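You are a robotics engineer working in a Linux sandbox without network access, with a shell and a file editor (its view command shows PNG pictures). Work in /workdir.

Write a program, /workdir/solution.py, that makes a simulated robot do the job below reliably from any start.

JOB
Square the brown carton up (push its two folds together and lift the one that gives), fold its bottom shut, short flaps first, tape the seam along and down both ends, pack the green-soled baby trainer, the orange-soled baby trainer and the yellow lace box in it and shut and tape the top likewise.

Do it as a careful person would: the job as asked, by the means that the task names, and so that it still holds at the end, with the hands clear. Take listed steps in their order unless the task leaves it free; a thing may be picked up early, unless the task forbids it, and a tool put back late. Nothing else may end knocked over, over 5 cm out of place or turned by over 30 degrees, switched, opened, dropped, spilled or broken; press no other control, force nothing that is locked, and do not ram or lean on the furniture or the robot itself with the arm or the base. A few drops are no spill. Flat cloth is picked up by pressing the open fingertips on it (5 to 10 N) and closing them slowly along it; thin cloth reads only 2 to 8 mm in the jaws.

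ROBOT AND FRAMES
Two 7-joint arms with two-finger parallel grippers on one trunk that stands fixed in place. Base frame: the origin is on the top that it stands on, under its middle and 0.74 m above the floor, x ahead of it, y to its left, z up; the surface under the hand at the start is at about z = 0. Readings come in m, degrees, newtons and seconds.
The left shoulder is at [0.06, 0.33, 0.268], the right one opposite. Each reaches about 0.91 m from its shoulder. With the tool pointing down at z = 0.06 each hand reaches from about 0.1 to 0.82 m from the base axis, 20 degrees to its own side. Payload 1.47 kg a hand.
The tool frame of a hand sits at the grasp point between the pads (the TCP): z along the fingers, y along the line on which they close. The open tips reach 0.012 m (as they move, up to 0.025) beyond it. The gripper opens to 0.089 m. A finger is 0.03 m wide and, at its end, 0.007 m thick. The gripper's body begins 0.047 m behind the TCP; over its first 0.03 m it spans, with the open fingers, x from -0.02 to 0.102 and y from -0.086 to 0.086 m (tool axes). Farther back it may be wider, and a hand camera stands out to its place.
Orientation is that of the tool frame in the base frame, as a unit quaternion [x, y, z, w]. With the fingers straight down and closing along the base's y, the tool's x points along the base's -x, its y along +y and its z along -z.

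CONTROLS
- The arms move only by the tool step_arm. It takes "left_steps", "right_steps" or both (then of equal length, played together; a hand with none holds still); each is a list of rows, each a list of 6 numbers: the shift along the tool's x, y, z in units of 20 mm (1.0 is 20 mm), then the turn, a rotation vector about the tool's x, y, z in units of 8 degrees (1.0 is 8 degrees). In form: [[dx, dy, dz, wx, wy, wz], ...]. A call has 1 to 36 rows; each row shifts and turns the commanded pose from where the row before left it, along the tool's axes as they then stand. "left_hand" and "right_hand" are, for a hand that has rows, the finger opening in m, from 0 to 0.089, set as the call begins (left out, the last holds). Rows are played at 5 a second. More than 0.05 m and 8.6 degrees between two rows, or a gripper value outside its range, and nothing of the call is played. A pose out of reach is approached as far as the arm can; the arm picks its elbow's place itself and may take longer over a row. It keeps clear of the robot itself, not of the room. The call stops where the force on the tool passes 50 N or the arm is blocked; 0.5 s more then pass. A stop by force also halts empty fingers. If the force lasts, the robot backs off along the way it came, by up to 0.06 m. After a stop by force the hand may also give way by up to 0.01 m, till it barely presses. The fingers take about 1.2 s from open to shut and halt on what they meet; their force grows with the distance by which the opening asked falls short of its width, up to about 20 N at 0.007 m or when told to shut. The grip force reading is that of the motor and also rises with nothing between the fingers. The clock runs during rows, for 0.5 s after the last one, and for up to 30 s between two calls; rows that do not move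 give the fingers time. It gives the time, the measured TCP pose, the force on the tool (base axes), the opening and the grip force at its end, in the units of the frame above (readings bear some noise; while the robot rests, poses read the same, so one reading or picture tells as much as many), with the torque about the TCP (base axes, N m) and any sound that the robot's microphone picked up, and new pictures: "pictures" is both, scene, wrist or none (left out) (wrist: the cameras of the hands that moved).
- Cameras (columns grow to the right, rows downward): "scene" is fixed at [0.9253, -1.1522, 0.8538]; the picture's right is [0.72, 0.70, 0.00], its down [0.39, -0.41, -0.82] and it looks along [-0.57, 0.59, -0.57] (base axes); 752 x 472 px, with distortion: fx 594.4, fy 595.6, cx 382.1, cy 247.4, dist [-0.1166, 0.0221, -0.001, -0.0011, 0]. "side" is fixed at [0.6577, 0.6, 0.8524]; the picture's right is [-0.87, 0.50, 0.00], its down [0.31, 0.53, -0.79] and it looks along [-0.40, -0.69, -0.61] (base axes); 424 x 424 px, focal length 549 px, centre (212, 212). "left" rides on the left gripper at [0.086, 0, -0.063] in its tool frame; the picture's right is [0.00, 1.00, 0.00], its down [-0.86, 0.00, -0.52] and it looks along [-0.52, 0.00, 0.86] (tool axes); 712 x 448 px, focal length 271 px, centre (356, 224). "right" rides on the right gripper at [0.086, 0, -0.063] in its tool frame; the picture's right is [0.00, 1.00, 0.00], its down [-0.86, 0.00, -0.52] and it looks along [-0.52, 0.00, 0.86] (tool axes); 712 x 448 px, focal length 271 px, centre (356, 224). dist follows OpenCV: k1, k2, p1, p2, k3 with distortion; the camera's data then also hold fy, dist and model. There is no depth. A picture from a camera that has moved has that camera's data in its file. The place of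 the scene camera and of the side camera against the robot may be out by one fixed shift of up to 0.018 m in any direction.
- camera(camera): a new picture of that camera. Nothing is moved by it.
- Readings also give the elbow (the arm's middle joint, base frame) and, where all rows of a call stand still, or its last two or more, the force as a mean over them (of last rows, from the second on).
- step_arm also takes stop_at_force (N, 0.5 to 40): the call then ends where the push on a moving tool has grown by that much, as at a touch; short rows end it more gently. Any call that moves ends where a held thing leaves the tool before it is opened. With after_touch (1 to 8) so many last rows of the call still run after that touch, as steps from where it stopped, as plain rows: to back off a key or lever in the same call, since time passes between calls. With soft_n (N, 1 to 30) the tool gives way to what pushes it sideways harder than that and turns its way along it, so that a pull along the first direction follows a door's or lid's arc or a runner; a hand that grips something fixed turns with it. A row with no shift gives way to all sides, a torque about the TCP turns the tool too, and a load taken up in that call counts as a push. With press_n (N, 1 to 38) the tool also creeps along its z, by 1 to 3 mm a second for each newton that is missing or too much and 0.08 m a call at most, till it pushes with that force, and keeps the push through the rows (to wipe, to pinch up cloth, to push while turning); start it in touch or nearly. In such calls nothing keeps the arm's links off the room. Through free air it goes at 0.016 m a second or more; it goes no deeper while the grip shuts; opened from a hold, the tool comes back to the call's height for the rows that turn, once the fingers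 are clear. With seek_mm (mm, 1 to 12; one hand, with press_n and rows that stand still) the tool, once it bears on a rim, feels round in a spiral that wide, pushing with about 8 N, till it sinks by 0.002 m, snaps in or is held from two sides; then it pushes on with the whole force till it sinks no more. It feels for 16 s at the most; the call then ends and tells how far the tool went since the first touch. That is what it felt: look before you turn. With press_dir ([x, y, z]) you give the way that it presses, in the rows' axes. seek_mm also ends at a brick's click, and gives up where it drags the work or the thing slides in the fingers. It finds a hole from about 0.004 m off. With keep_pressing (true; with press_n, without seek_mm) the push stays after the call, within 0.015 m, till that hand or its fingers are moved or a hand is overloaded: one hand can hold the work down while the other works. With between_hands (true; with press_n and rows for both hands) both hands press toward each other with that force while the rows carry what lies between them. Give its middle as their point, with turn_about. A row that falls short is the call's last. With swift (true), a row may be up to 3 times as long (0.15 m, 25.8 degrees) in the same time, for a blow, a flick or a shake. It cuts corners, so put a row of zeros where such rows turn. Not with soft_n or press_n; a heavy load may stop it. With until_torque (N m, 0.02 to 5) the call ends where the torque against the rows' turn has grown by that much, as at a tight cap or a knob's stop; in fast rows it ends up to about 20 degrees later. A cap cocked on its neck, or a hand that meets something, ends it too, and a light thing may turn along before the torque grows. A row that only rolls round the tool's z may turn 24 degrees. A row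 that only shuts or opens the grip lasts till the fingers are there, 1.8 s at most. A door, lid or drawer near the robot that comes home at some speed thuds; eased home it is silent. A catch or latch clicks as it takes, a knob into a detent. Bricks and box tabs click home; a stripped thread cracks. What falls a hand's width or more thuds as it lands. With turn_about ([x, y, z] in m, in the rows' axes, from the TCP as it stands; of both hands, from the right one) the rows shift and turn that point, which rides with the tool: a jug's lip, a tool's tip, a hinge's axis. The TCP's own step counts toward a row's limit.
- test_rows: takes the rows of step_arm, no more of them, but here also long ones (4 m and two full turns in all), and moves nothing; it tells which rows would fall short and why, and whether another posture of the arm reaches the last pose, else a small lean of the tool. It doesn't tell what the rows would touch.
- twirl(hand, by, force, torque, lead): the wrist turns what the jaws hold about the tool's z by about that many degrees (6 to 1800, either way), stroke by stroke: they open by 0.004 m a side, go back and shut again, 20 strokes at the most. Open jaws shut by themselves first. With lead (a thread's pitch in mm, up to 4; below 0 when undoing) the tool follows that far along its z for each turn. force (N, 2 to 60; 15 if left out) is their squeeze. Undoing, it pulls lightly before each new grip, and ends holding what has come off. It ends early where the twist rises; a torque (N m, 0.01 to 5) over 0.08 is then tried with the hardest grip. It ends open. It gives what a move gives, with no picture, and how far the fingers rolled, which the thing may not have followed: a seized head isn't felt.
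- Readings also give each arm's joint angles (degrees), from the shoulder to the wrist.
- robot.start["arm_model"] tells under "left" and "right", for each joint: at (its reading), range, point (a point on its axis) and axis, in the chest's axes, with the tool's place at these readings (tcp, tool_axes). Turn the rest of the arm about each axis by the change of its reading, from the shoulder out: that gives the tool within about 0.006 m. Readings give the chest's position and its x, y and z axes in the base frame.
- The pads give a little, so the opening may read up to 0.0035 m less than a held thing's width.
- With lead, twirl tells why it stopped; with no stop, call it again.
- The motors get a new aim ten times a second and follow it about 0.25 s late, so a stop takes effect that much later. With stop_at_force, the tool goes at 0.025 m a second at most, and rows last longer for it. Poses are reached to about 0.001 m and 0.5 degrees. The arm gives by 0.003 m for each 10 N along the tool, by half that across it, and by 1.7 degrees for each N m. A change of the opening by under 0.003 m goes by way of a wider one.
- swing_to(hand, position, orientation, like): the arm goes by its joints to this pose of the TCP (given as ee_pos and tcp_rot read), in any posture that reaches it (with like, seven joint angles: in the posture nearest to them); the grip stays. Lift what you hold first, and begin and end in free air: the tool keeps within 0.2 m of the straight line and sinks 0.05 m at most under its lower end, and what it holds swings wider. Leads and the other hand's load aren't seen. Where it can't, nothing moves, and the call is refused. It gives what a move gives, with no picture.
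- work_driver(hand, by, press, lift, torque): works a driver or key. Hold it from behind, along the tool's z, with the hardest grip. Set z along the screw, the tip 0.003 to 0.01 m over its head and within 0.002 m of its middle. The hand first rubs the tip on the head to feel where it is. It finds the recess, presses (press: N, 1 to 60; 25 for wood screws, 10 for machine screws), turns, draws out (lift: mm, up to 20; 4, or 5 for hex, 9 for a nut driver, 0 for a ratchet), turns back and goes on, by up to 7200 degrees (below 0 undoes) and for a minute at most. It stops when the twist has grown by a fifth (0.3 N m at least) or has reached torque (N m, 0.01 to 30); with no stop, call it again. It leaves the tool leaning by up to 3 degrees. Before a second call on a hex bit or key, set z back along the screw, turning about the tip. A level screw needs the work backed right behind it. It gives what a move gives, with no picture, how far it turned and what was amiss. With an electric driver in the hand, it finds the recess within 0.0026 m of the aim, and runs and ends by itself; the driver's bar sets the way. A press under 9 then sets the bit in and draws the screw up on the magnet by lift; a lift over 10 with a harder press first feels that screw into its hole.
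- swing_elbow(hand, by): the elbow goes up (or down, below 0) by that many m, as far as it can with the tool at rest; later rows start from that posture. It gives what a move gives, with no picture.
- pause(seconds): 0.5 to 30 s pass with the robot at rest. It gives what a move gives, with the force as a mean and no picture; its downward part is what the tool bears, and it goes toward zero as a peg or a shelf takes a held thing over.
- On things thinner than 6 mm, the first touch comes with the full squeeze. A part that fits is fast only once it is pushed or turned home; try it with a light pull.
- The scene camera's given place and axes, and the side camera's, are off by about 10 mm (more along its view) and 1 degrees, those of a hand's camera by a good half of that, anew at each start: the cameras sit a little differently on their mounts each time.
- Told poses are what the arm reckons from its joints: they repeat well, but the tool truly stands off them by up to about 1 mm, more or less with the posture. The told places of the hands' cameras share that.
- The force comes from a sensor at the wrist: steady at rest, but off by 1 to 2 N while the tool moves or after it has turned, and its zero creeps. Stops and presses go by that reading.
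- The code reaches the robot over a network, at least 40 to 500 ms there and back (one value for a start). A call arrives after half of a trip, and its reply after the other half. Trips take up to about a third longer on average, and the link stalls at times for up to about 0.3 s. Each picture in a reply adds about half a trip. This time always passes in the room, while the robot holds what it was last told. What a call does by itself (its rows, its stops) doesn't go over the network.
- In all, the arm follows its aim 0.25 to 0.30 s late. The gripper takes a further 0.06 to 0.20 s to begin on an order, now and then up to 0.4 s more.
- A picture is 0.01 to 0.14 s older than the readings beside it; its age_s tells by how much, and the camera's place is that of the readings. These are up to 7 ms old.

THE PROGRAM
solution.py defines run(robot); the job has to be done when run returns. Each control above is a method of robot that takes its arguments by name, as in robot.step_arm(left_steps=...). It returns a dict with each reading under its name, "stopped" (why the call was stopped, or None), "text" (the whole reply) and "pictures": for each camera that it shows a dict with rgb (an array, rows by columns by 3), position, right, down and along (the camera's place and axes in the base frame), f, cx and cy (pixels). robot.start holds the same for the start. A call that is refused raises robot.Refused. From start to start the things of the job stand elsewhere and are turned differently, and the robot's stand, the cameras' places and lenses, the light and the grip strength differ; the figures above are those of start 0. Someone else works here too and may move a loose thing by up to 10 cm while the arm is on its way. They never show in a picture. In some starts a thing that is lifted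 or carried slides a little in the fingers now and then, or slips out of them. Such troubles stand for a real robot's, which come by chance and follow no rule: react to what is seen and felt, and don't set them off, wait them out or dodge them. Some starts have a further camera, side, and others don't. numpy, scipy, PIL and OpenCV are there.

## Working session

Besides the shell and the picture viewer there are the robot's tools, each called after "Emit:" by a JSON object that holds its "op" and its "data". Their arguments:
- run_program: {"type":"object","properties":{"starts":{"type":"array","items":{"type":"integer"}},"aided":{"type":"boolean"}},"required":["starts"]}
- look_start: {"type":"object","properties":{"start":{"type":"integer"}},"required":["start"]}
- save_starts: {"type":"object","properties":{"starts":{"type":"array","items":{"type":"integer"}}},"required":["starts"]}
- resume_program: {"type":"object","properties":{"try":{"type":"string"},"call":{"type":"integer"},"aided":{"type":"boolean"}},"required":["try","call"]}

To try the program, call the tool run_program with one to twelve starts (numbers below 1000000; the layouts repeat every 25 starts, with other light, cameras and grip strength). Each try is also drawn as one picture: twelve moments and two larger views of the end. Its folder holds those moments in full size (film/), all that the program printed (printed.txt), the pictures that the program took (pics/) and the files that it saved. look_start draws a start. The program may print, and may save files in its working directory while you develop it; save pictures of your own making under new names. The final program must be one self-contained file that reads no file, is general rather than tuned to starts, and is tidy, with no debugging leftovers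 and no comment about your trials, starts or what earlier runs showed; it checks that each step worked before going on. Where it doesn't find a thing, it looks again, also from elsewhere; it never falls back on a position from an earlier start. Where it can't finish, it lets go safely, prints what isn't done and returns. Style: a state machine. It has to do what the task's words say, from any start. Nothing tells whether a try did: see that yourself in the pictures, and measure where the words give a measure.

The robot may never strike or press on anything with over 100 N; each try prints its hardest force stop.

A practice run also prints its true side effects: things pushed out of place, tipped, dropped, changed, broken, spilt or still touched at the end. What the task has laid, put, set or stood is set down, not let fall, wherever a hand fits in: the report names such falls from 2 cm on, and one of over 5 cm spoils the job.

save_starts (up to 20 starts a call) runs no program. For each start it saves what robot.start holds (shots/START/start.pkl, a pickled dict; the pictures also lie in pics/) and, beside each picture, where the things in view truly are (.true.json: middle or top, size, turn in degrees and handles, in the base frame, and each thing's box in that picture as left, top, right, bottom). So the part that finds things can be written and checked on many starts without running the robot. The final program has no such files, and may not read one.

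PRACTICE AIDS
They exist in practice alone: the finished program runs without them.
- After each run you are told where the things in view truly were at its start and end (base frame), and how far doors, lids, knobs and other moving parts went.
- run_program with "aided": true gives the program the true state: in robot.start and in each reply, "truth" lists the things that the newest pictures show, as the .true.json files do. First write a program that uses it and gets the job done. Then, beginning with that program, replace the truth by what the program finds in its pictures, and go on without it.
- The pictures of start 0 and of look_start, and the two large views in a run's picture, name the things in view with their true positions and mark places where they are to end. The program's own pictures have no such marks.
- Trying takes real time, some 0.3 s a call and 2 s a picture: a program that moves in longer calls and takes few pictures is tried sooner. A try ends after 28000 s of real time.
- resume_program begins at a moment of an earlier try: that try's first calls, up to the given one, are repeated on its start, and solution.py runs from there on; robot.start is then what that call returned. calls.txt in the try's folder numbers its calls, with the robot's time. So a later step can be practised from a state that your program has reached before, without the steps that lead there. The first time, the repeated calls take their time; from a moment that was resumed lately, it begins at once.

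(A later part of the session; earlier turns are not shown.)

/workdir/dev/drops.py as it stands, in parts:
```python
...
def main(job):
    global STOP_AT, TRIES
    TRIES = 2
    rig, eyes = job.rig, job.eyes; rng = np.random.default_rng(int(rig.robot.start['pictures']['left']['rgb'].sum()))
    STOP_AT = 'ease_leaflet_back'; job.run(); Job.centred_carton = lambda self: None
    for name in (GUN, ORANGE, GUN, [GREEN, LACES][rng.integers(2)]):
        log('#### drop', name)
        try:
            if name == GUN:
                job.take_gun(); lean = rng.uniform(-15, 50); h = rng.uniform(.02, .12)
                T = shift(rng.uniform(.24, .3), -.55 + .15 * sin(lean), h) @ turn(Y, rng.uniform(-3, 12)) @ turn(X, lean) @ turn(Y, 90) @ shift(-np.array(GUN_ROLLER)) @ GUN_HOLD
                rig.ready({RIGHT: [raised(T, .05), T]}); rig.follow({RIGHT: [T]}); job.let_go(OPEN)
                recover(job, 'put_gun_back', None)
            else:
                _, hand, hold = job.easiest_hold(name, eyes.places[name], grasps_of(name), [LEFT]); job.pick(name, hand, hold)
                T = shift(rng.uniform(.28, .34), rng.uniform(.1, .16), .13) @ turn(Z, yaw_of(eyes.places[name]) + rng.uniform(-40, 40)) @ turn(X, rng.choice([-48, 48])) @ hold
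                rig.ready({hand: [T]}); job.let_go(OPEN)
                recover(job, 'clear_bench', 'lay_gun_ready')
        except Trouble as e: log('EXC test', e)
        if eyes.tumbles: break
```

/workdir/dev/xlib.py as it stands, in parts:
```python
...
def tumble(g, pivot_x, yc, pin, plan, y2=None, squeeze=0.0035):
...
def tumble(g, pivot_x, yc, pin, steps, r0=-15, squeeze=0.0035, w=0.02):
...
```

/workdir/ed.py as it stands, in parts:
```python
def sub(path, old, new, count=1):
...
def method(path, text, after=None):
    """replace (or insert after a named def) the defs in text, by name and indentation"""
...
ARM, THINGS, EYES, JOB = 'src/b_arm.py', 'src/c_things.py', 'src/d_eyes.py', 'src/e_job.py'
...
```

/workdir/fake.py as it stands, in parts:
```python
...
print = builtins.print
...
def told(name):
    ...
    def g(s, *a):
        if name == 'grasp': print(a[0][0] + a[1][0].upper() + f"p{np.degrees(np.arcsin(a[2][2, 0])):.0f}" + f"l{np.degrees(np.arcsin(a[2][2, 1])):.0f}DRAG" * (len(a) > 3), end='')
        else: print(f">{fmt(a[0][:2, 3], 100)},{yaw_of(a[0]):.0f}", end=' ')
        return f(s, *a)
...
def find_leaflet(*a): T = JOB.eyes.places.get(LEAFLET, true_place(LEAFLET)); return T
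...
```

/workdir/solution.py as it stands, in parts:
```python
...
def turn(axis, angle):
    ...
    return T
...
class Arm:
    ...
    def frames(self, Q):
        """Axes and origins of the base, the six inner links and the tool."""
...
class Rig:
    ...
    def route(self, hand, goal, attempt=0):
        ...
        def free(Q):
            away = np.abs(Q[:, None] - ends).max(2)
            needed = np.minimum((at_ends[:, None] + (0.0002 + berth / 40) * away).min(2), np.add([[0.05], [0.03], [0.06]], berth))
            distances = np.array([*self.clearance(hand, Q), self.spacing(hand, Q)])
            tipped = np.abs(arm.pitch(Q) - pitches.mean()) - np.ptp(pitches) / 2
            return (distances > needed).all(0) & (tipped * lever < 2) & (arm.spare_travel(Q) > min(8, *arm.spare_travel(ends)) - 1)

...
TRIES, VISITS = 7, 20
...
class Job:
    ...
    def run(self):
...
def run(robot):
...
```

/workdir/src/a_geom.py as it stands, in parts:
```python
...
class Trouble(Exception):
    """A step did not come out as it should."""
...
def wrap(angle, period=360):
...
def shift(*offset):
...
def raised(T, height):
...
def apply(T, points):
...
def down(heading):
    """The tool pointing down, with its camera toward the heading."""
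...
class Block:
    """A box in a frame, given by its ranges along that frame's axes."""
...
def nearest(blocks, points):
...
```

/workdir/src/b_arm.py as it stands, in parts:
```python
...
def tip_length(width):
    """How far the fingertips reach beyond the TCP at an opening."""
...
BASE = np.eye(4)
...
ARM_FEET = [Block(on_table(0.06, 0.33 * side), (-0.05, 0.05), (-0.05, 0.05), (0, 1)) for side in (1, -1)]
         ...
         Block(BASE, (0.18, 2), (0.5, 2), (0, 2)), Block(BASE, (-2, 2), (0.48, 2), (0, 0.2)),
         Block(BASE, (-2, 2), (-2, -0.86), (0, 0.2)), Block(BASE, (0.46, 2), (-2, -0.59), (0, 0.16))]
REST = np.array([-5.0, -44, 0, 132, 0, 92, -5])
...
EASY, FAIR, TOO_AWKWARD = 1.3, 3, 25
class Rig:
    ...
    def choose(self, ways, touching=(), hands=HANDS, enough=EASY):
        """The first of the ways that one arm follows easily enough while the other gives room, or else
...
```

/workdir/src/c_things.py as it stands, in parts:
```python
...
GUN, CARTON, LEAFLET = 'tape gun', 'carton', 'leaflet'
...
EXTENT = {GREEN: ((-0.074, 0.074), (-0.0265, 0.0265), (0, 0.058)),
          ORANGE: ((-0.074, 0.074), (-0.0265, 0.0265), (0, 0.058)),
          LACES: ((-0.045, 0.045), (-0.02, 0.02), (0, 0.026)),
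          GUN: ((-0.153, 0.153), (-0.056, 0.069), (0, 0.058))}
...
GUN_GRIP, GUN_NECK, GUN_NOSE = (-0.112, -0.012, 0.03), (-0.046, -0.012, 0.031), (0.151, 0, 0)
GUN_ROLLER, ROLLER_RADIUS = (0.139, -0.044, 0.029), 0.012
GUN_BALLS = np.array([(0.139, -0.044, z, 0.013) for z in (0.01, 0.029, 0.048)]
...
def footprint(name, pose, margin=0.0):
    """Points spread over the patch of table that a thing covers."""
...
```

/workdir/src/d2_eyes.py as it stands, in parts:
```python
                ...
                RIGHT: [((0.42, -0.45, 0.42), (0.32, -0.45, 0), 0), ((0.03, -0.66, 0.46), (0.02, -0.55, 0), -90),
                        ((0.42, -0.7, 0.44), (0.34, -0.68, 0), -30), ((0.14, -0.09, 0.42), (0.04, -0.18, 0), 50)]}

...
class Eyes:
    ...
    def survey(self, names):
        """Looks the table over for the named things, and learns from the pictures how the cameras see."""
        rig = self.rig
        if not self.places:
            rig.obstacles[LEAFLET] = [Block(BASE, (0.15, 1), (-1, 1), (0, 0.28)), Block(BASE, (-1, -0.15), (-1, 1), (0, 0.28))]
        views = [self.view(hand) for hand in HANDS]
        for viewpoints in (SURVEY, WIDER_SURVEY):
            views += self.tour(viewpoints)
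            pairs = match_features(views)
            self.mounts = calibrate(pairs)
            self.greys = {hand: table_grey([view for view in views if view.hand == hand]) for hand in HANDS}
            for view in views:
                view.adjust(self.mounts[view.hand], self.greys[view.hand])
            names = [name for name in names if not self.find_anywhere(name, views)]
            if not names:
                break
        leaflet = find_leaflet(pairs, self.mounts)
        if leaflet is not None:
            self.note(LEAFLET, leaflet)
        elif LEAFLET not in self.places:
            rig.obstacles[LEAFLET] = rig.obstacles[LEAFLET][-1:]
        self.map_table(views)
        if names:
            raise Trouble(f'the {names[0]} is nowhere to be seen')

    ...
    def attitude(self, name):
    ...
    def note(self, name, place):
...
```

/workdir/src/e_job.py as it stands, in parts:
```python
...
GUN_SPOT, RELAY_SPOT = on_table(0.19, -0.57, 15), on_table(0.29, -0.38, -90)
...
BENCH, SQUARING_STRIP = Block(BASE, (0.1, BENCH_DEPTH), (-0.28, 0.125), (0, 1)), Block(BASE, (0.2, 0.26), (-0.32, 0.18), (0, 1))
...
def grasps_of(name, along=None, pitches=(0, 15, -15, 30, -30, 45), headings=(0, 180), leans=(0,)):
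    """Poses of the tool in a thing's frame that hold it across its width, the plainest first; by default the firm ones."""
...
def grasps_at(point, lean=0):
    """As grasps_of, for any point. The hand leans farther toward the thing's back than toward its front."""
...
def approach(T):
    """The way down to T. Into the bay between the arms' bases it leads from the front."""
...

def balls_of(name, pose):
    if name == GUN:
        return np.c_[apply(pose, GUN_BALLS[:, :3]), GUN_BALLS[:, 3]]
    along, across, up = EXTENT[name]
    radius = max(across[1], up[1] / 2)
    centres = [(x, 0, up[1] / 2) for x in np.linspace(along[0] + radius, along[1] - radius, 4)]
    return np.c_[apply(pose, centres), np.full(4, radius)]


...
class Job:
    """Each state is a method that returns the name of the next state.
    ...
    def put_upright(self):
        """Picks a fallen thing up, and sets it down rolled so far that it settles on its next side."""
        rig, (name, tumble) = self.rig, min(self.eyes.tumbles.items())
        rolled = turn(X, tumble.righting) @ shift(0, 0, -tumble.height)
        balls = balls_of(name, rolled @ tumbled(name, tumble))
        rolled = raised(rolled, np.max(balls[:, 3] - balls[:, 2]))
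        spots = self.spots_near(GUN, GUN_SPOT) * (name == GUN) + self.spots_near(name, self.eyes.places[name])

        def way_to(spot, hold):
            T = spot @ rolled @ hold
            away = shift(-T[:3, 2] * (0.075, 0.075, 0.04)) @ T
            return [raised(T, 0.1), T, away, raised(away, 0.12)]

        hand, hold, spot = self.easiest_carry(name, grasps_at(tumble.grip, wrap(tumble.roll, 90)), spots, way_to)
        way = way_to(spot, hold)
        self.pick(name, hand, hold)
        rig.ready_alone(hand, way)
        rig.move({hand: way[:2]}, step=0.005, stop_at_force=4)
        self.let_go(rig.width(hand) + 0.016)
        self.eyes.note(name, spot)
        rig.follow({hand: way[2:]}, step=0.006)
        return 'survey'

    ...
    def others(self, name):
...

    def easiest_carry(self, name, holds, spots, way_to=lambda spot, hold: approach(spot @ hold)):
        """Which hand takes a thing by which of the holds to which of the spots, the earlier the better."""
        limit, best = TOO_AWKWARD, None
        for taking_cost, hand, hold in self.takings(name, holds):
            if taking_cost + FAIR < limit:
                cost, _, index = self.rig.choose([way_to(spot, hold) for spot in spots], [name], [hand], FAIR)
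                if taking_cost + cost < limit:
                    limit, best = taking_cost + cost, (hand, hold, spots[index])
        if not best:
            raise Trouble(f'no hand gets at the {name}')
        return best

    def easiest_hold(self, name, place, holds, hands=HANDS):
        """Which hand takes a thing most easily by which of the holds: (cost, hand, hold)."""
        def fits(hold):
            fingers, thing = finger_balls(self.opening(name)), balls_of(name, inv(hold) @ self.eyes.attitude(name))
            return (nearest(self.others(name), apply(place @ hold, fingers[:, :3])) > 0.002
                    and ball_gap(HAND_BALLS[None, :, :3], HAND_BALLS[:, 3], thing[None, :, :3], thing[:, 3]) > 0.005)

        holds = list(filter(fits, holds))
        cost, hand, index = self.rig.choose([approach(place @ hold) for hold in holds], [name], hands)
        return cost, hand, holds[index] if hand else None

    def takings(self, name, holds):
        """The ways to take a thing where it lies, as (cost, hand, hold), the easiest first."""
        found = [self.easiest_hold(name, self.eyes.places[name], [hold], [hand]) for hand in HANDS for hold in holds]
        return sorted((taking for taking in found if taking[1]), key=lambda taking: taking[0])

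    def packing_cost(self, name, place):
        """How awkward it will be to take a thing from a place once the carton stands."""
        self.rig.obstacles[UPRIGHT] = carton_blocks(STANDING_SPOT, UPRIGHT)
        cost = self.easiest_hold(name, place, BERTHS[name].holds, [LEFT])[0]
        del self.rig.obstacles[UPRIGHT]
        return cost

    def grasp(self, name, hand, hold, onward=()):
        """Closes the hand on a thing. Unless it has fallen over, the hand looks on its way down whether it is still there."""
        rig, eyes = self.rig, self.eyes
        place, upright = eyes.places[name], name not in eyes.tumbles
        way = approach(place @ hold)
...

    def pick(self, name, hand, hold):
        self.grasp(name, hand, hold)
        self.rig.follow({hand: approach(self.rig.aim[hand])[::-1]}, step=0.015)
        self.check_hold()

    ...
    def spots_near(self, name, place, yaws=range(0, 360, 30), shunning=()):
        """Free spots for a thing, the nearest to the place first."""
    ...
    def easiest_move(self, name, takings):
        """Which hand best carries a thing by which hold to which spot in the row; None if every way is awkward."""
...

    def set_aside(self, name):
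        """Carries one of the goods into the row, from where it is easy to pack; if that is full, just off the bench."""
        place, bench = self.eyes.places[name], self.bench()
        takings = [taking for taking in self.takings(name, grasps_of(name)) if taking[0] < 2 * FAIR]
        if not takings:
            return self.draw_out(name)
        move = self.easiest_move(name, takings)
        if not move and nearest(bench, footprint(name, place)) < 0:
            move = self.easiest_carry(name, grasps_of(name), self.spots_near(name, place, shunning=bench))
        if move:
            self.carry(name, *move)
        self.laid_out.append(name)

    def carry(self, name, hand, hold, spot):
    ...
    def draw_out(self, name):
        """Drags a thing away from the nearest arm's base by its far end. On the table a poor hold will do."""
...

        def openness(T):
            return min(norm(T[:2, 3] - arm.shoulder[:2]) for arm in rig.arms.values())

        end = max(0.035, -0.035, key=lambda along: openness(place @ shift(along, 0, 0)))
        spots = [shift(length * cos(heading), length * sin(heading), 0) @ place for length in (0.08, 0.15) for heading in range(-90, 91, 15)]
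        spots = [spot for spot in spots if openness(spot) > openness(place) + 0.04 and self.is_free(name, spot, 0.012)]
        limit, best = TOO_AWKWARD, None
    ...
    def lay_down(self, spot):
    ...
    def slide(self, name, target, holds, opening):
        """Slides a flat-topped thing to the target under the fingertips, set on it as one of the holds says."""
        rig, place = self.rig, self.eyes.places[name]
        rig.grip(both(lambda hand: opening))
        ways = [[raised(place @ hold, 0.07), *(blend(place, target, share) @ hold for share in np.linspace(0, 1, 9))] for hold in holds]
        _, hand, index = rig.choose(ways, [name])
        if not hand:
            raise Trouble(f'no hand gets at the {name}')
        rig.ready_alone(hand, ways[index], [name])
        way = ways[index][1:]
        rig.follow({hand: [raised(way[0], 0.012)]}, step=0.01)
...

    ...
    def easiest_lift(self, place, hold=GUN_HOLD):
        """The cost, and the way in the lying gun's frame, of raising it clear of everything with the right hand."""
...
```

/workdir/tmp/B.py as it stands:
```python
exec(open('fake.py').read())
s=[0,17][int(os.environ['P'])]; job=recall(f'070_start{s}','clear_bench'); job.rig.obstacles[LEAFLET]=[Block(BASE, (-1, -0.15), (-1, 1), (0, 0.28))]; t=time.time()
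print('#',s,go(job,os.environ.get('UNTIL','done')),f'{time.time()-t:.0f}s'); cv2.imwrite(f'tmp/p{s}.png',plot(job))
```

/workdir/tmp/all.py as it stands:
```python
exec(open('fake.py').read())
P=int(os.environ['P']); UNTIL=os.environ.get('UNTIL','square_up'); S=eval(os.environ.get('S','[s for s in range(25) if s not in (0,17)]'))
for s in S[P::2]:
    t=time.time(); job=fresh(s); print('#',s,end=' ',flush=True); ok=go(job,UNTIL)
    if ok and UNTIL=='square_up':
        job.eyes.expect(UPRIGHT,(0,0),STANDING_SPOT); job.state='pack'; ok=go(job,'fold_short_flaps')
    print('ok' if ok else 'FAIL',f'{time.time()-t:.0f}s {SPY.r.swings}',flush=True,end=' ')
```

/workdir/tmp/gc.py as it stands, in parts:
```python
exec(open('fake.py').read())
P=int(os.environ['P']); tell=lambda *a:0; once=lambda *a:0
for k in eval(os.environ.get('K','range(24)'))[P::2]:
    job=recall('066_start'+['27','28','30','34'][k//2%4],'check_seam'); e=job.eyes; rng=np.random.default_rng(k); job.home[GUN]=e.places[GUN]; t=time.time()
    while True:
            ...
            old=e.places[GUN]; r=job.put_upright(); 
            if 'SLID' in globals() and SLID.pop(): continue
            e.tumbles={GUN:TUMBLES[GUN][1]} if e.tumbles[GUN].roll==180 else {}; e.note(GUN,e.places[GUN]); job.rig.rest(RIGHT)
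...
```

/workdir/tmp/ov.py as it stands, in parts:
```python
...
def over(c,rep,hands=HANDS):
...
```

```bash
cd /workdir && python3 - <<'EOF'
from ed import *
method(JOB, '''    def set_aside(self, name):
        """Carries one of the goods into the row, from where it is easy to pack; if that is full, just off the bench."""
        place, bench = self.eyes.places[name], self.bench()
        takings = [taking for taking in self.takings(name, grasps_of(name)) if taking[0] < 2 * FAIR]
        move = takings and self.easiest_move(name, takings)
        if move:
            self.carry(name, *move)
        elif not takings or openness(place) < 0.25:
            return self.draw_out(name)
        elif nearest(bench, footprint(name, place)) < 0:
            self.carry(name, *self.easiest_carry(name, grasps_of(name), self.spots_near(name, place, shunning=bench)))
        self.laid_out.append(name)
''')
sub(JOB, '''
        def openness(T):
            return min(norm(T[:2, 3] - arm.shoulder[:2]) for arm in rig.arms.values())

''', '')
sub(JOB, "def balls_of(name, pose):", '''def openness(T):
    """How far a place is from the nearer arm's axis."""
    return min(norm((T - foot.frame)[:2, 3]) for foot in ARM_FEET)


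def balls_of(name, pose):''')
sub(EYES, """            if not names:
                break
        leaflet = find_leaflet(pairs, self.mounts)
        if leaflet is not None:
            self.note(LEAFLET, leaflet)
        elif LEAFLET not in self.places:
""", """            leaflet = find_leaflet(pairs, self.mounts)
            if leaflet is not None:
                self.note(LEAFLET, leaflet)
            if LEAFLET in self.places and not names:
                break
        if LEAFLET not in self.places:
""")
sub(EYES, """((0.14, -0.09, 0.42), (0.04, -0.18, 0), 50)]}""", """((0.14, -0.09, 0.42), (0.04, -0.18, 0), 50),
                        ((0.2, -0.12, 0.44), (-0.06, -0.2, 0), 25)]}""")
sub(ARM, "Block(BASE, (0.46, 2), (-2, -0.59), (0, 0.16))]", "Block(BASE, (0.46, 2), (-2, -0.59), (0, 0.16)),\n         Block(BASE, (-2, -0.15), (0.1, 2), (0, 0.16))]")
EOF
./mk judge t s; S="[0,17]" UNTIL=clear_bench T=400 ./par tmp/all.py | sed 's/# /\n#/g' | cut -c1-200; sed -i 's/job.rig.obstacles\[LEAFLET\]=[^;]*;/job.eyes.note(LEAFLET,on_table(-.0885,-.23,180));/' tmp/B.py;  T=500 ./par tmp/B.py | cut -c1-220
```

```text
#0 ok 0s 10 
#17 ok 0s 10 
oRp-30>27,28,0 gRp30>4,-74,178 lRp15    plan lay_down 6.3 mut 35 | r 72,67,21,32,-34,81,85 o/r 148,27 lim 35
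>27,37,-180 tRp40>14,-57,15     plan between_hands 6.8 mut 177 | l 26,-50,17,157,21,61,120 o/r 71,95 lim 15 | r 82,-82,-35,161,-38,85,160 o/r 68,122 lim 10
lLp-18oLp-18gRp0>27,34,180 gLp26tRp40>2,15,-179 # 0 True 26s
oRp58l-12DRAG>21,-48,178 oRp-15>27,25,0 gRp0>27,34,180 lRp-30>29,-69,156 tRp0>14,-57,15     plan between_hands 6.8 mut 177 | l 26,-50,17,157,21,61,120 o/r 71,87 lim 15 | r 82,-82,-35,161,-38,85,160 o/r 68,122 lim 10
lRp-15>30,17,-180 lLp-8oLp-18gLp26tRp40>7,14,176 # 17 True 36s
```

```bash
cd /workdir && python3 - <<'EOF'
from ed import *
method(JOB, '''    def easiest_carry(self, name, holds, spots, way_to=lambda spot, hold: approach(spot @ hold)):
        """Which hand takes a thing by which of the holds to which of the spots, the earlier the better; None if none does."""
        limit, best = TOO_AWKWARD, None
        for taking_cost, hand, hold in self.takings(name, holds):
            if taking_cost + FAIR < limit:
                cost, _, index = self.rig.choose([way_to(spot, hold) for spot in spots], [name], [hand], FAIR)
                if taking_cost + cost < limit:
                    limit, best = taking_cost + cost, (hand, hold, spots[index])
        return best

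    def carry(self, name, move):
        if not move:
            return self.shove_clear(name)
        hand, hold, spot = move
        self.pick(name, hand, hold)
        self.lay_down(spot)

    def shove_clear(self, name):
        """Slides a thing that no hand can close on to a freer spot."""
        x, y, z = apply(self.eyes.attitude(name), GUN_ROLL if name == GUN else np.mean(EXTENT[name], 1))
        holds = [shift(x, y, 2 * z + tip_length(0)) @ down(heading) for heading in range(0, 360, 90)]
        spots = self.spots_near(name, self.eyes.places[name], [0])[:6]
        if not spots:
            raise Trouble(f'there is no room for the {name}')
        self.slide(name, max(spots, key=lambda spot: nearest(self.others(name), footprint(name, spot))), holds, 0)

    def carry_gun(self, spots):
        """Carries the gun level, by its handle, to one of the spots, or else to where the other hand can take over."""
        holds = grasps_at(GUN_NECK)
        self.carry(GUN, self.easiest_carry(GUN, holds, spots) or self.easiest_carry(GUN, holds, self.spots_near(GUN, RELAY_SPOT)))

    def make_gun_handy(self):
        """Moves the gun if it lies on the bench or is awkward to raise."""
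        for _ in range(3):
            place = self.eyes.places[GUN]
            if nearest([BENCH, SQUARING_STRIP], footprint(GUN, place)) > 0.02 and self.easiest_lift(place)[0] < 3 * FAIR:
                return
            self.carry_gun(self.spots_near(GUN, GUN_SPOT, [0]))
''')
sub(JOB, "            self.carry(name, *move)\n", "            self.carry(name, move)\n")
sub(JOB, "self.carry(name, *self.easiest_carry(", "self.carry(name, self.easiest_carry(")
sub(JOB, """        if not best:
            raise Trouble(f'no hand gets at the {name}')
        hand, hold, spot = best
""", """        if not best:
            return self.shove_clear(name)
        hand, hold, spot = best
""")
sub(JOB, """        hand, hold, spot = self.easiest_carry(name, grasps_at(tumble.grip, wrap(tumble.roll, 90)), spots, way_to)
""", """        move = self.easiest_carry(name, grasps_at(tumble.grip, wrap(tumble.roll, 90)), spots, way_to)
        if not move:
            self.shove_clear(name)
            return 'survey'
        hand, hold, spot = move
""")
sub(THINGS, "GUN_ROLLER, ROLLER_RADIUS = (0.139, -0.044, 0.029), 0.012", "GUN_ROLL, GUN_ROLLER, ROLLER_RADIUS = (0.035, 0.015, 0.029), (0.139, -0.044, 0.029), 0.012")
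sub(JOB, '"""Slides a flat-topped thing to', '"""Slides a thing to')
sub('tmp/gc.py', "            if 'SLID' in globals() and SLID.pop(): continue", "            if SLID and SLID.pop(): continue")
sub('tmp/gc.py', "for k in eval", "SLID=[]; _sc=Job.shove_clear\ndef sc(s,n): SLID.append(1); print('SHOVE',end=' '); _sc(s,n)\nJob.shove_clear=sc\nfor k in eval")
sub('tmp/gc.py', "e=job.eyes;", "e=job.eyes; SLID.clear();")
EOF
K="[8,15,12,40,41,42,43,44,45,46,47,48,49,50,51,52,53,54,55,56]" T=570 ./par tmp/gc.py | cut -c1-200 | grep -v "^# [0-9]* [-0-9, ]*\(tRp[-0-9]*\)*\(>[-0-9,]* \)\?ok"
```

```text
# 8 19,-31 -65 1 SHOVE EXC no hand gets at the tape gun ['put_upright', 'sc', 'shove_clear', 'slide'] 4s
# 12 17,-32 -112 -1 tLp0>29,-38,-60 tRp20>19,-57,15 ok 9s
# 43 37,-47 -99 2 tRp20EXC the work is out of reach for the right arm ['put_upright', 'ready_alone', 'ready'] 18s
# 51 16,-39 -102 0 SHOVE EXC no hand gets at the tape gun ['put_upright', 'sc', 'shove_clear', 'slide'] 1s
# 15 10,-48 -127 2 SHOVE tRp40tRp0ok 7s
# 40 33,-43 159 -1 SHOVE tRp-20>24,-57,15 ok 3s
```

```bash
cd /workdir && python3 - <<'EOF'
from ed import *
sub(JOB, """        holds = [shift(x, y, 2 * z + tip_length(0)) @ down(heading) for heading in range(0, 360, 90)]
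""", """        holds = [shift(x, y, 2 * z) @ down(heading) @ turn(Y, pitch) @ shift(0, 0, -tip_length(0))
                 for pitch in (0, 30, -30) for heading in range(0, 360, 90)]
""")
sub(ARM, "            tipped = np.abs(arm.pitch(Q) - pitches.mean()) - np.ptp(pitches) / 2\n",
"""            level = norm(arm.frames(Q)[0][:, 7, :2, 1], axis=1)
            tipped = level * (np.abs(arm.pitch(Q) - pitches.mean()) - np.ptp(pitches) / 2)
""")
sub('dev/drops.py', "    STOP_AT = 'ease_leaflet_back'; job.run();", """    STOP_AT = 'clear_bench'; job.run(); job.state = 'clear_bench'
    if eyes.places[GUN][1, 3] > 0: TRIES, STOP_AT = 4, None; return job.run()
    STOP_AT = 'ease_leaflet_back'; job.run();""")
sub('dev/drops.py', "TRIES = 2", "TRIES = 3")
EOF
K="[8,51,43,17]" T=570 ./par tmp/gc.py | cut -c1-200; ./mk judge drops; python3 -m pyflakes solution.py 2>/dev/null | head
```

```text
# 8 19,-31 -65 1 SHOVE tRp0ok 8s
# 43 37,-47 -99 2 tRp20EXC the work is out of reach for the right arm ['put_upright', 'ready_alone', 'ready'] 20s
# 51 16,-39 -102 0 SHOVE tRp-20tRp20>19,-57,15 ok 9s
# 17 21,-63 -41 2 tRp20EXC the work is out of reach for the right arm ['put_upright', 'ready_alone', 'ready'] 19s
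```

```bash
cd /workdir && sed 's/; tell=lambda \*a:0; once=lambda \*a:0/; once=lambda k,t:print(t); PLAN_LIMIT=0/' tmp/gc.py > tmp/gc2.py; K="[43,17]" T=570 ./par tmp/gc2.py | cut -c1-200
```

```text
# 43 37,-47 -99 2 tRp20    route r none 5s -14,-13,-12,148,21,53,-120 > -81,11,-27,143,40,110,105 121,85,30,71,418,486 27
    route r none 5s -14,-13,-12,148,21,53,-120 > -38,30,-71,141,46,125,90 121,85,30,71,418,435 27
    route r none 4s -14,-13,-12,148,21,53,-120 > -125,10,17,144,38,105,110 121,84,30,45,418,487 27
    route r none 4s -14,-13,-12,148,21,53,-120 > -4,-33,-106,147,24,91,130 121,85,30,71,418,415 27
EXC the work is out of reach for the right arm ['put_upright', 'ready_alone', 'ready'] 19s
# 17 21,-63 -41 2 tRp20    route r none 4s 22,-59,-72,142,-49,94,-155 > -65,20,-51,138,36,118,95 130,93,90,43,423,465 27
    route r none 4s 22,-59,-72,142,-49,94,-155 > -109,12,-6,139,32,111,105 130,93,90,43,423,487 27
    route r none 4s 22,-59,-72,142,-49,94,-155 > 6,-23,-121,141,24,101,120 130,93,90,43,423,418 27
    route r none 4s 22,-59,-72,142,-49,94,-155 > 125,-26,119,137,37,122,90 130,71,90,43,423,487 27
EXC the work is out of reach for the right arm ['put_upright', 'ready_alone', 'ready'] 18s
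```

```bash
cd /workdir && python3 - <<'EOF'
from ed import *
sub(JOB, "            return [raised(T, 0.1), T, away, raised(away, 0.12)]", "            return [raised(place @ hold, 0.1), raised(T, 0.1), T, away, raised(away, 0.12)]")
sub(JOB, "        spots = self.spots_near(GUN, GUN_SPOT) * (name == GUN) + self.spots_near(name, self.eyes.places[name])\n", "        place = self.eyes.places[name]\n        spots = self.spots_near(GUN, GUN_SPOT) * (name == GUN) + self.spots_near(name, place)\n")
sub(JOB, "        way = way_to(spot, hold)\n", "        way = way_to(spot, hold)[1:]\n")
EOF
K="[43,17,3,4,7,15,8,51,6,16,1,2]" T=570 ./par tmp/gc.py | cut -c1-200
```

```text
# 43 37,-47 -99 2 tRp20EXC the work is out of reach for the right arm ['put_upright', 'ready_alone', 'ready'] 19s
# 3 11,-62 108 2 tRp0tRp0ok 5s
# 7 29,-34 99 2 tRp40tRp0ok 5s
# 8 19,-31 -65 1 SHOVE tRp0tRp-20>24,-57,15 ok 8s
# 6 26,-58 -47 1 tRp0tRp-20>19,-57,15 ok 6s
# 1 25,-32 -128 1 tRp-40ok 3s
# 17 21,-63 -41 2 tRp20EXC the work is out of reach for the right arm ['put_upright', 'ready_alone', 'ready'] 19s
# 4 40,-51 171 2 tRp20tRp-40tRp-20>19,-57,15 ok 4s
# 15 10,-48 -127 2 SHOVE tRp-20tRp-40tRp20>19,-57,15 ok 31s
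# 51 16,-39 -102 0 SHOVE tRp-20tRp20>19,-57,15 ok 9s
# 16 27,-54 -146 1 tRp-40tRp-20>24,-57,15 ok 2s
# 2 17,-59 113 0 tRp-20tRp-20>19,-57,15 ok 2s
```

```bash
cd /workdir && python3 - <<'EOF'
from ed import *
sub(JOB, "    def pick(self, name, hand, hold):\n        self.grasp(name, hand, hold)\n", "    def pick(self, name, hand, hold, onward=()):\n        self.grasp(name, hand, hold, onward)\n")
sub(JOB, """        way = way_to(spot, hold)[1:]
        self.pick(name, hand, hold)
""", """        lifted, *way = way_to(spot, hold)
        self.pick(name, hand, hold, [lifted, *way])
""")
EOF
K="[43,17]" T=570 ./par tmp/gc2.py | cut -c1-200 | head
```

```text
# 43 37,-47 -99 2 tRp20l0DRAGtRp-40l0DRAGtRp-20l0DRAG>19,-57,15 ok 7s
# 17 21,-63 -41 2 tRp20l0DRAGtRp0l0DRAGtRp20l0DRAG>19,-52,15 ok 6s
```

```bash
cd /workdir && sed -i 's/ \* (len(a) > 3), end/ * (len(a) > 3 and len(a[3]) > 0), end/' fake.py && cp -r src tmp/src_071 && ./mk judge drops
```

```text
(no output)
```

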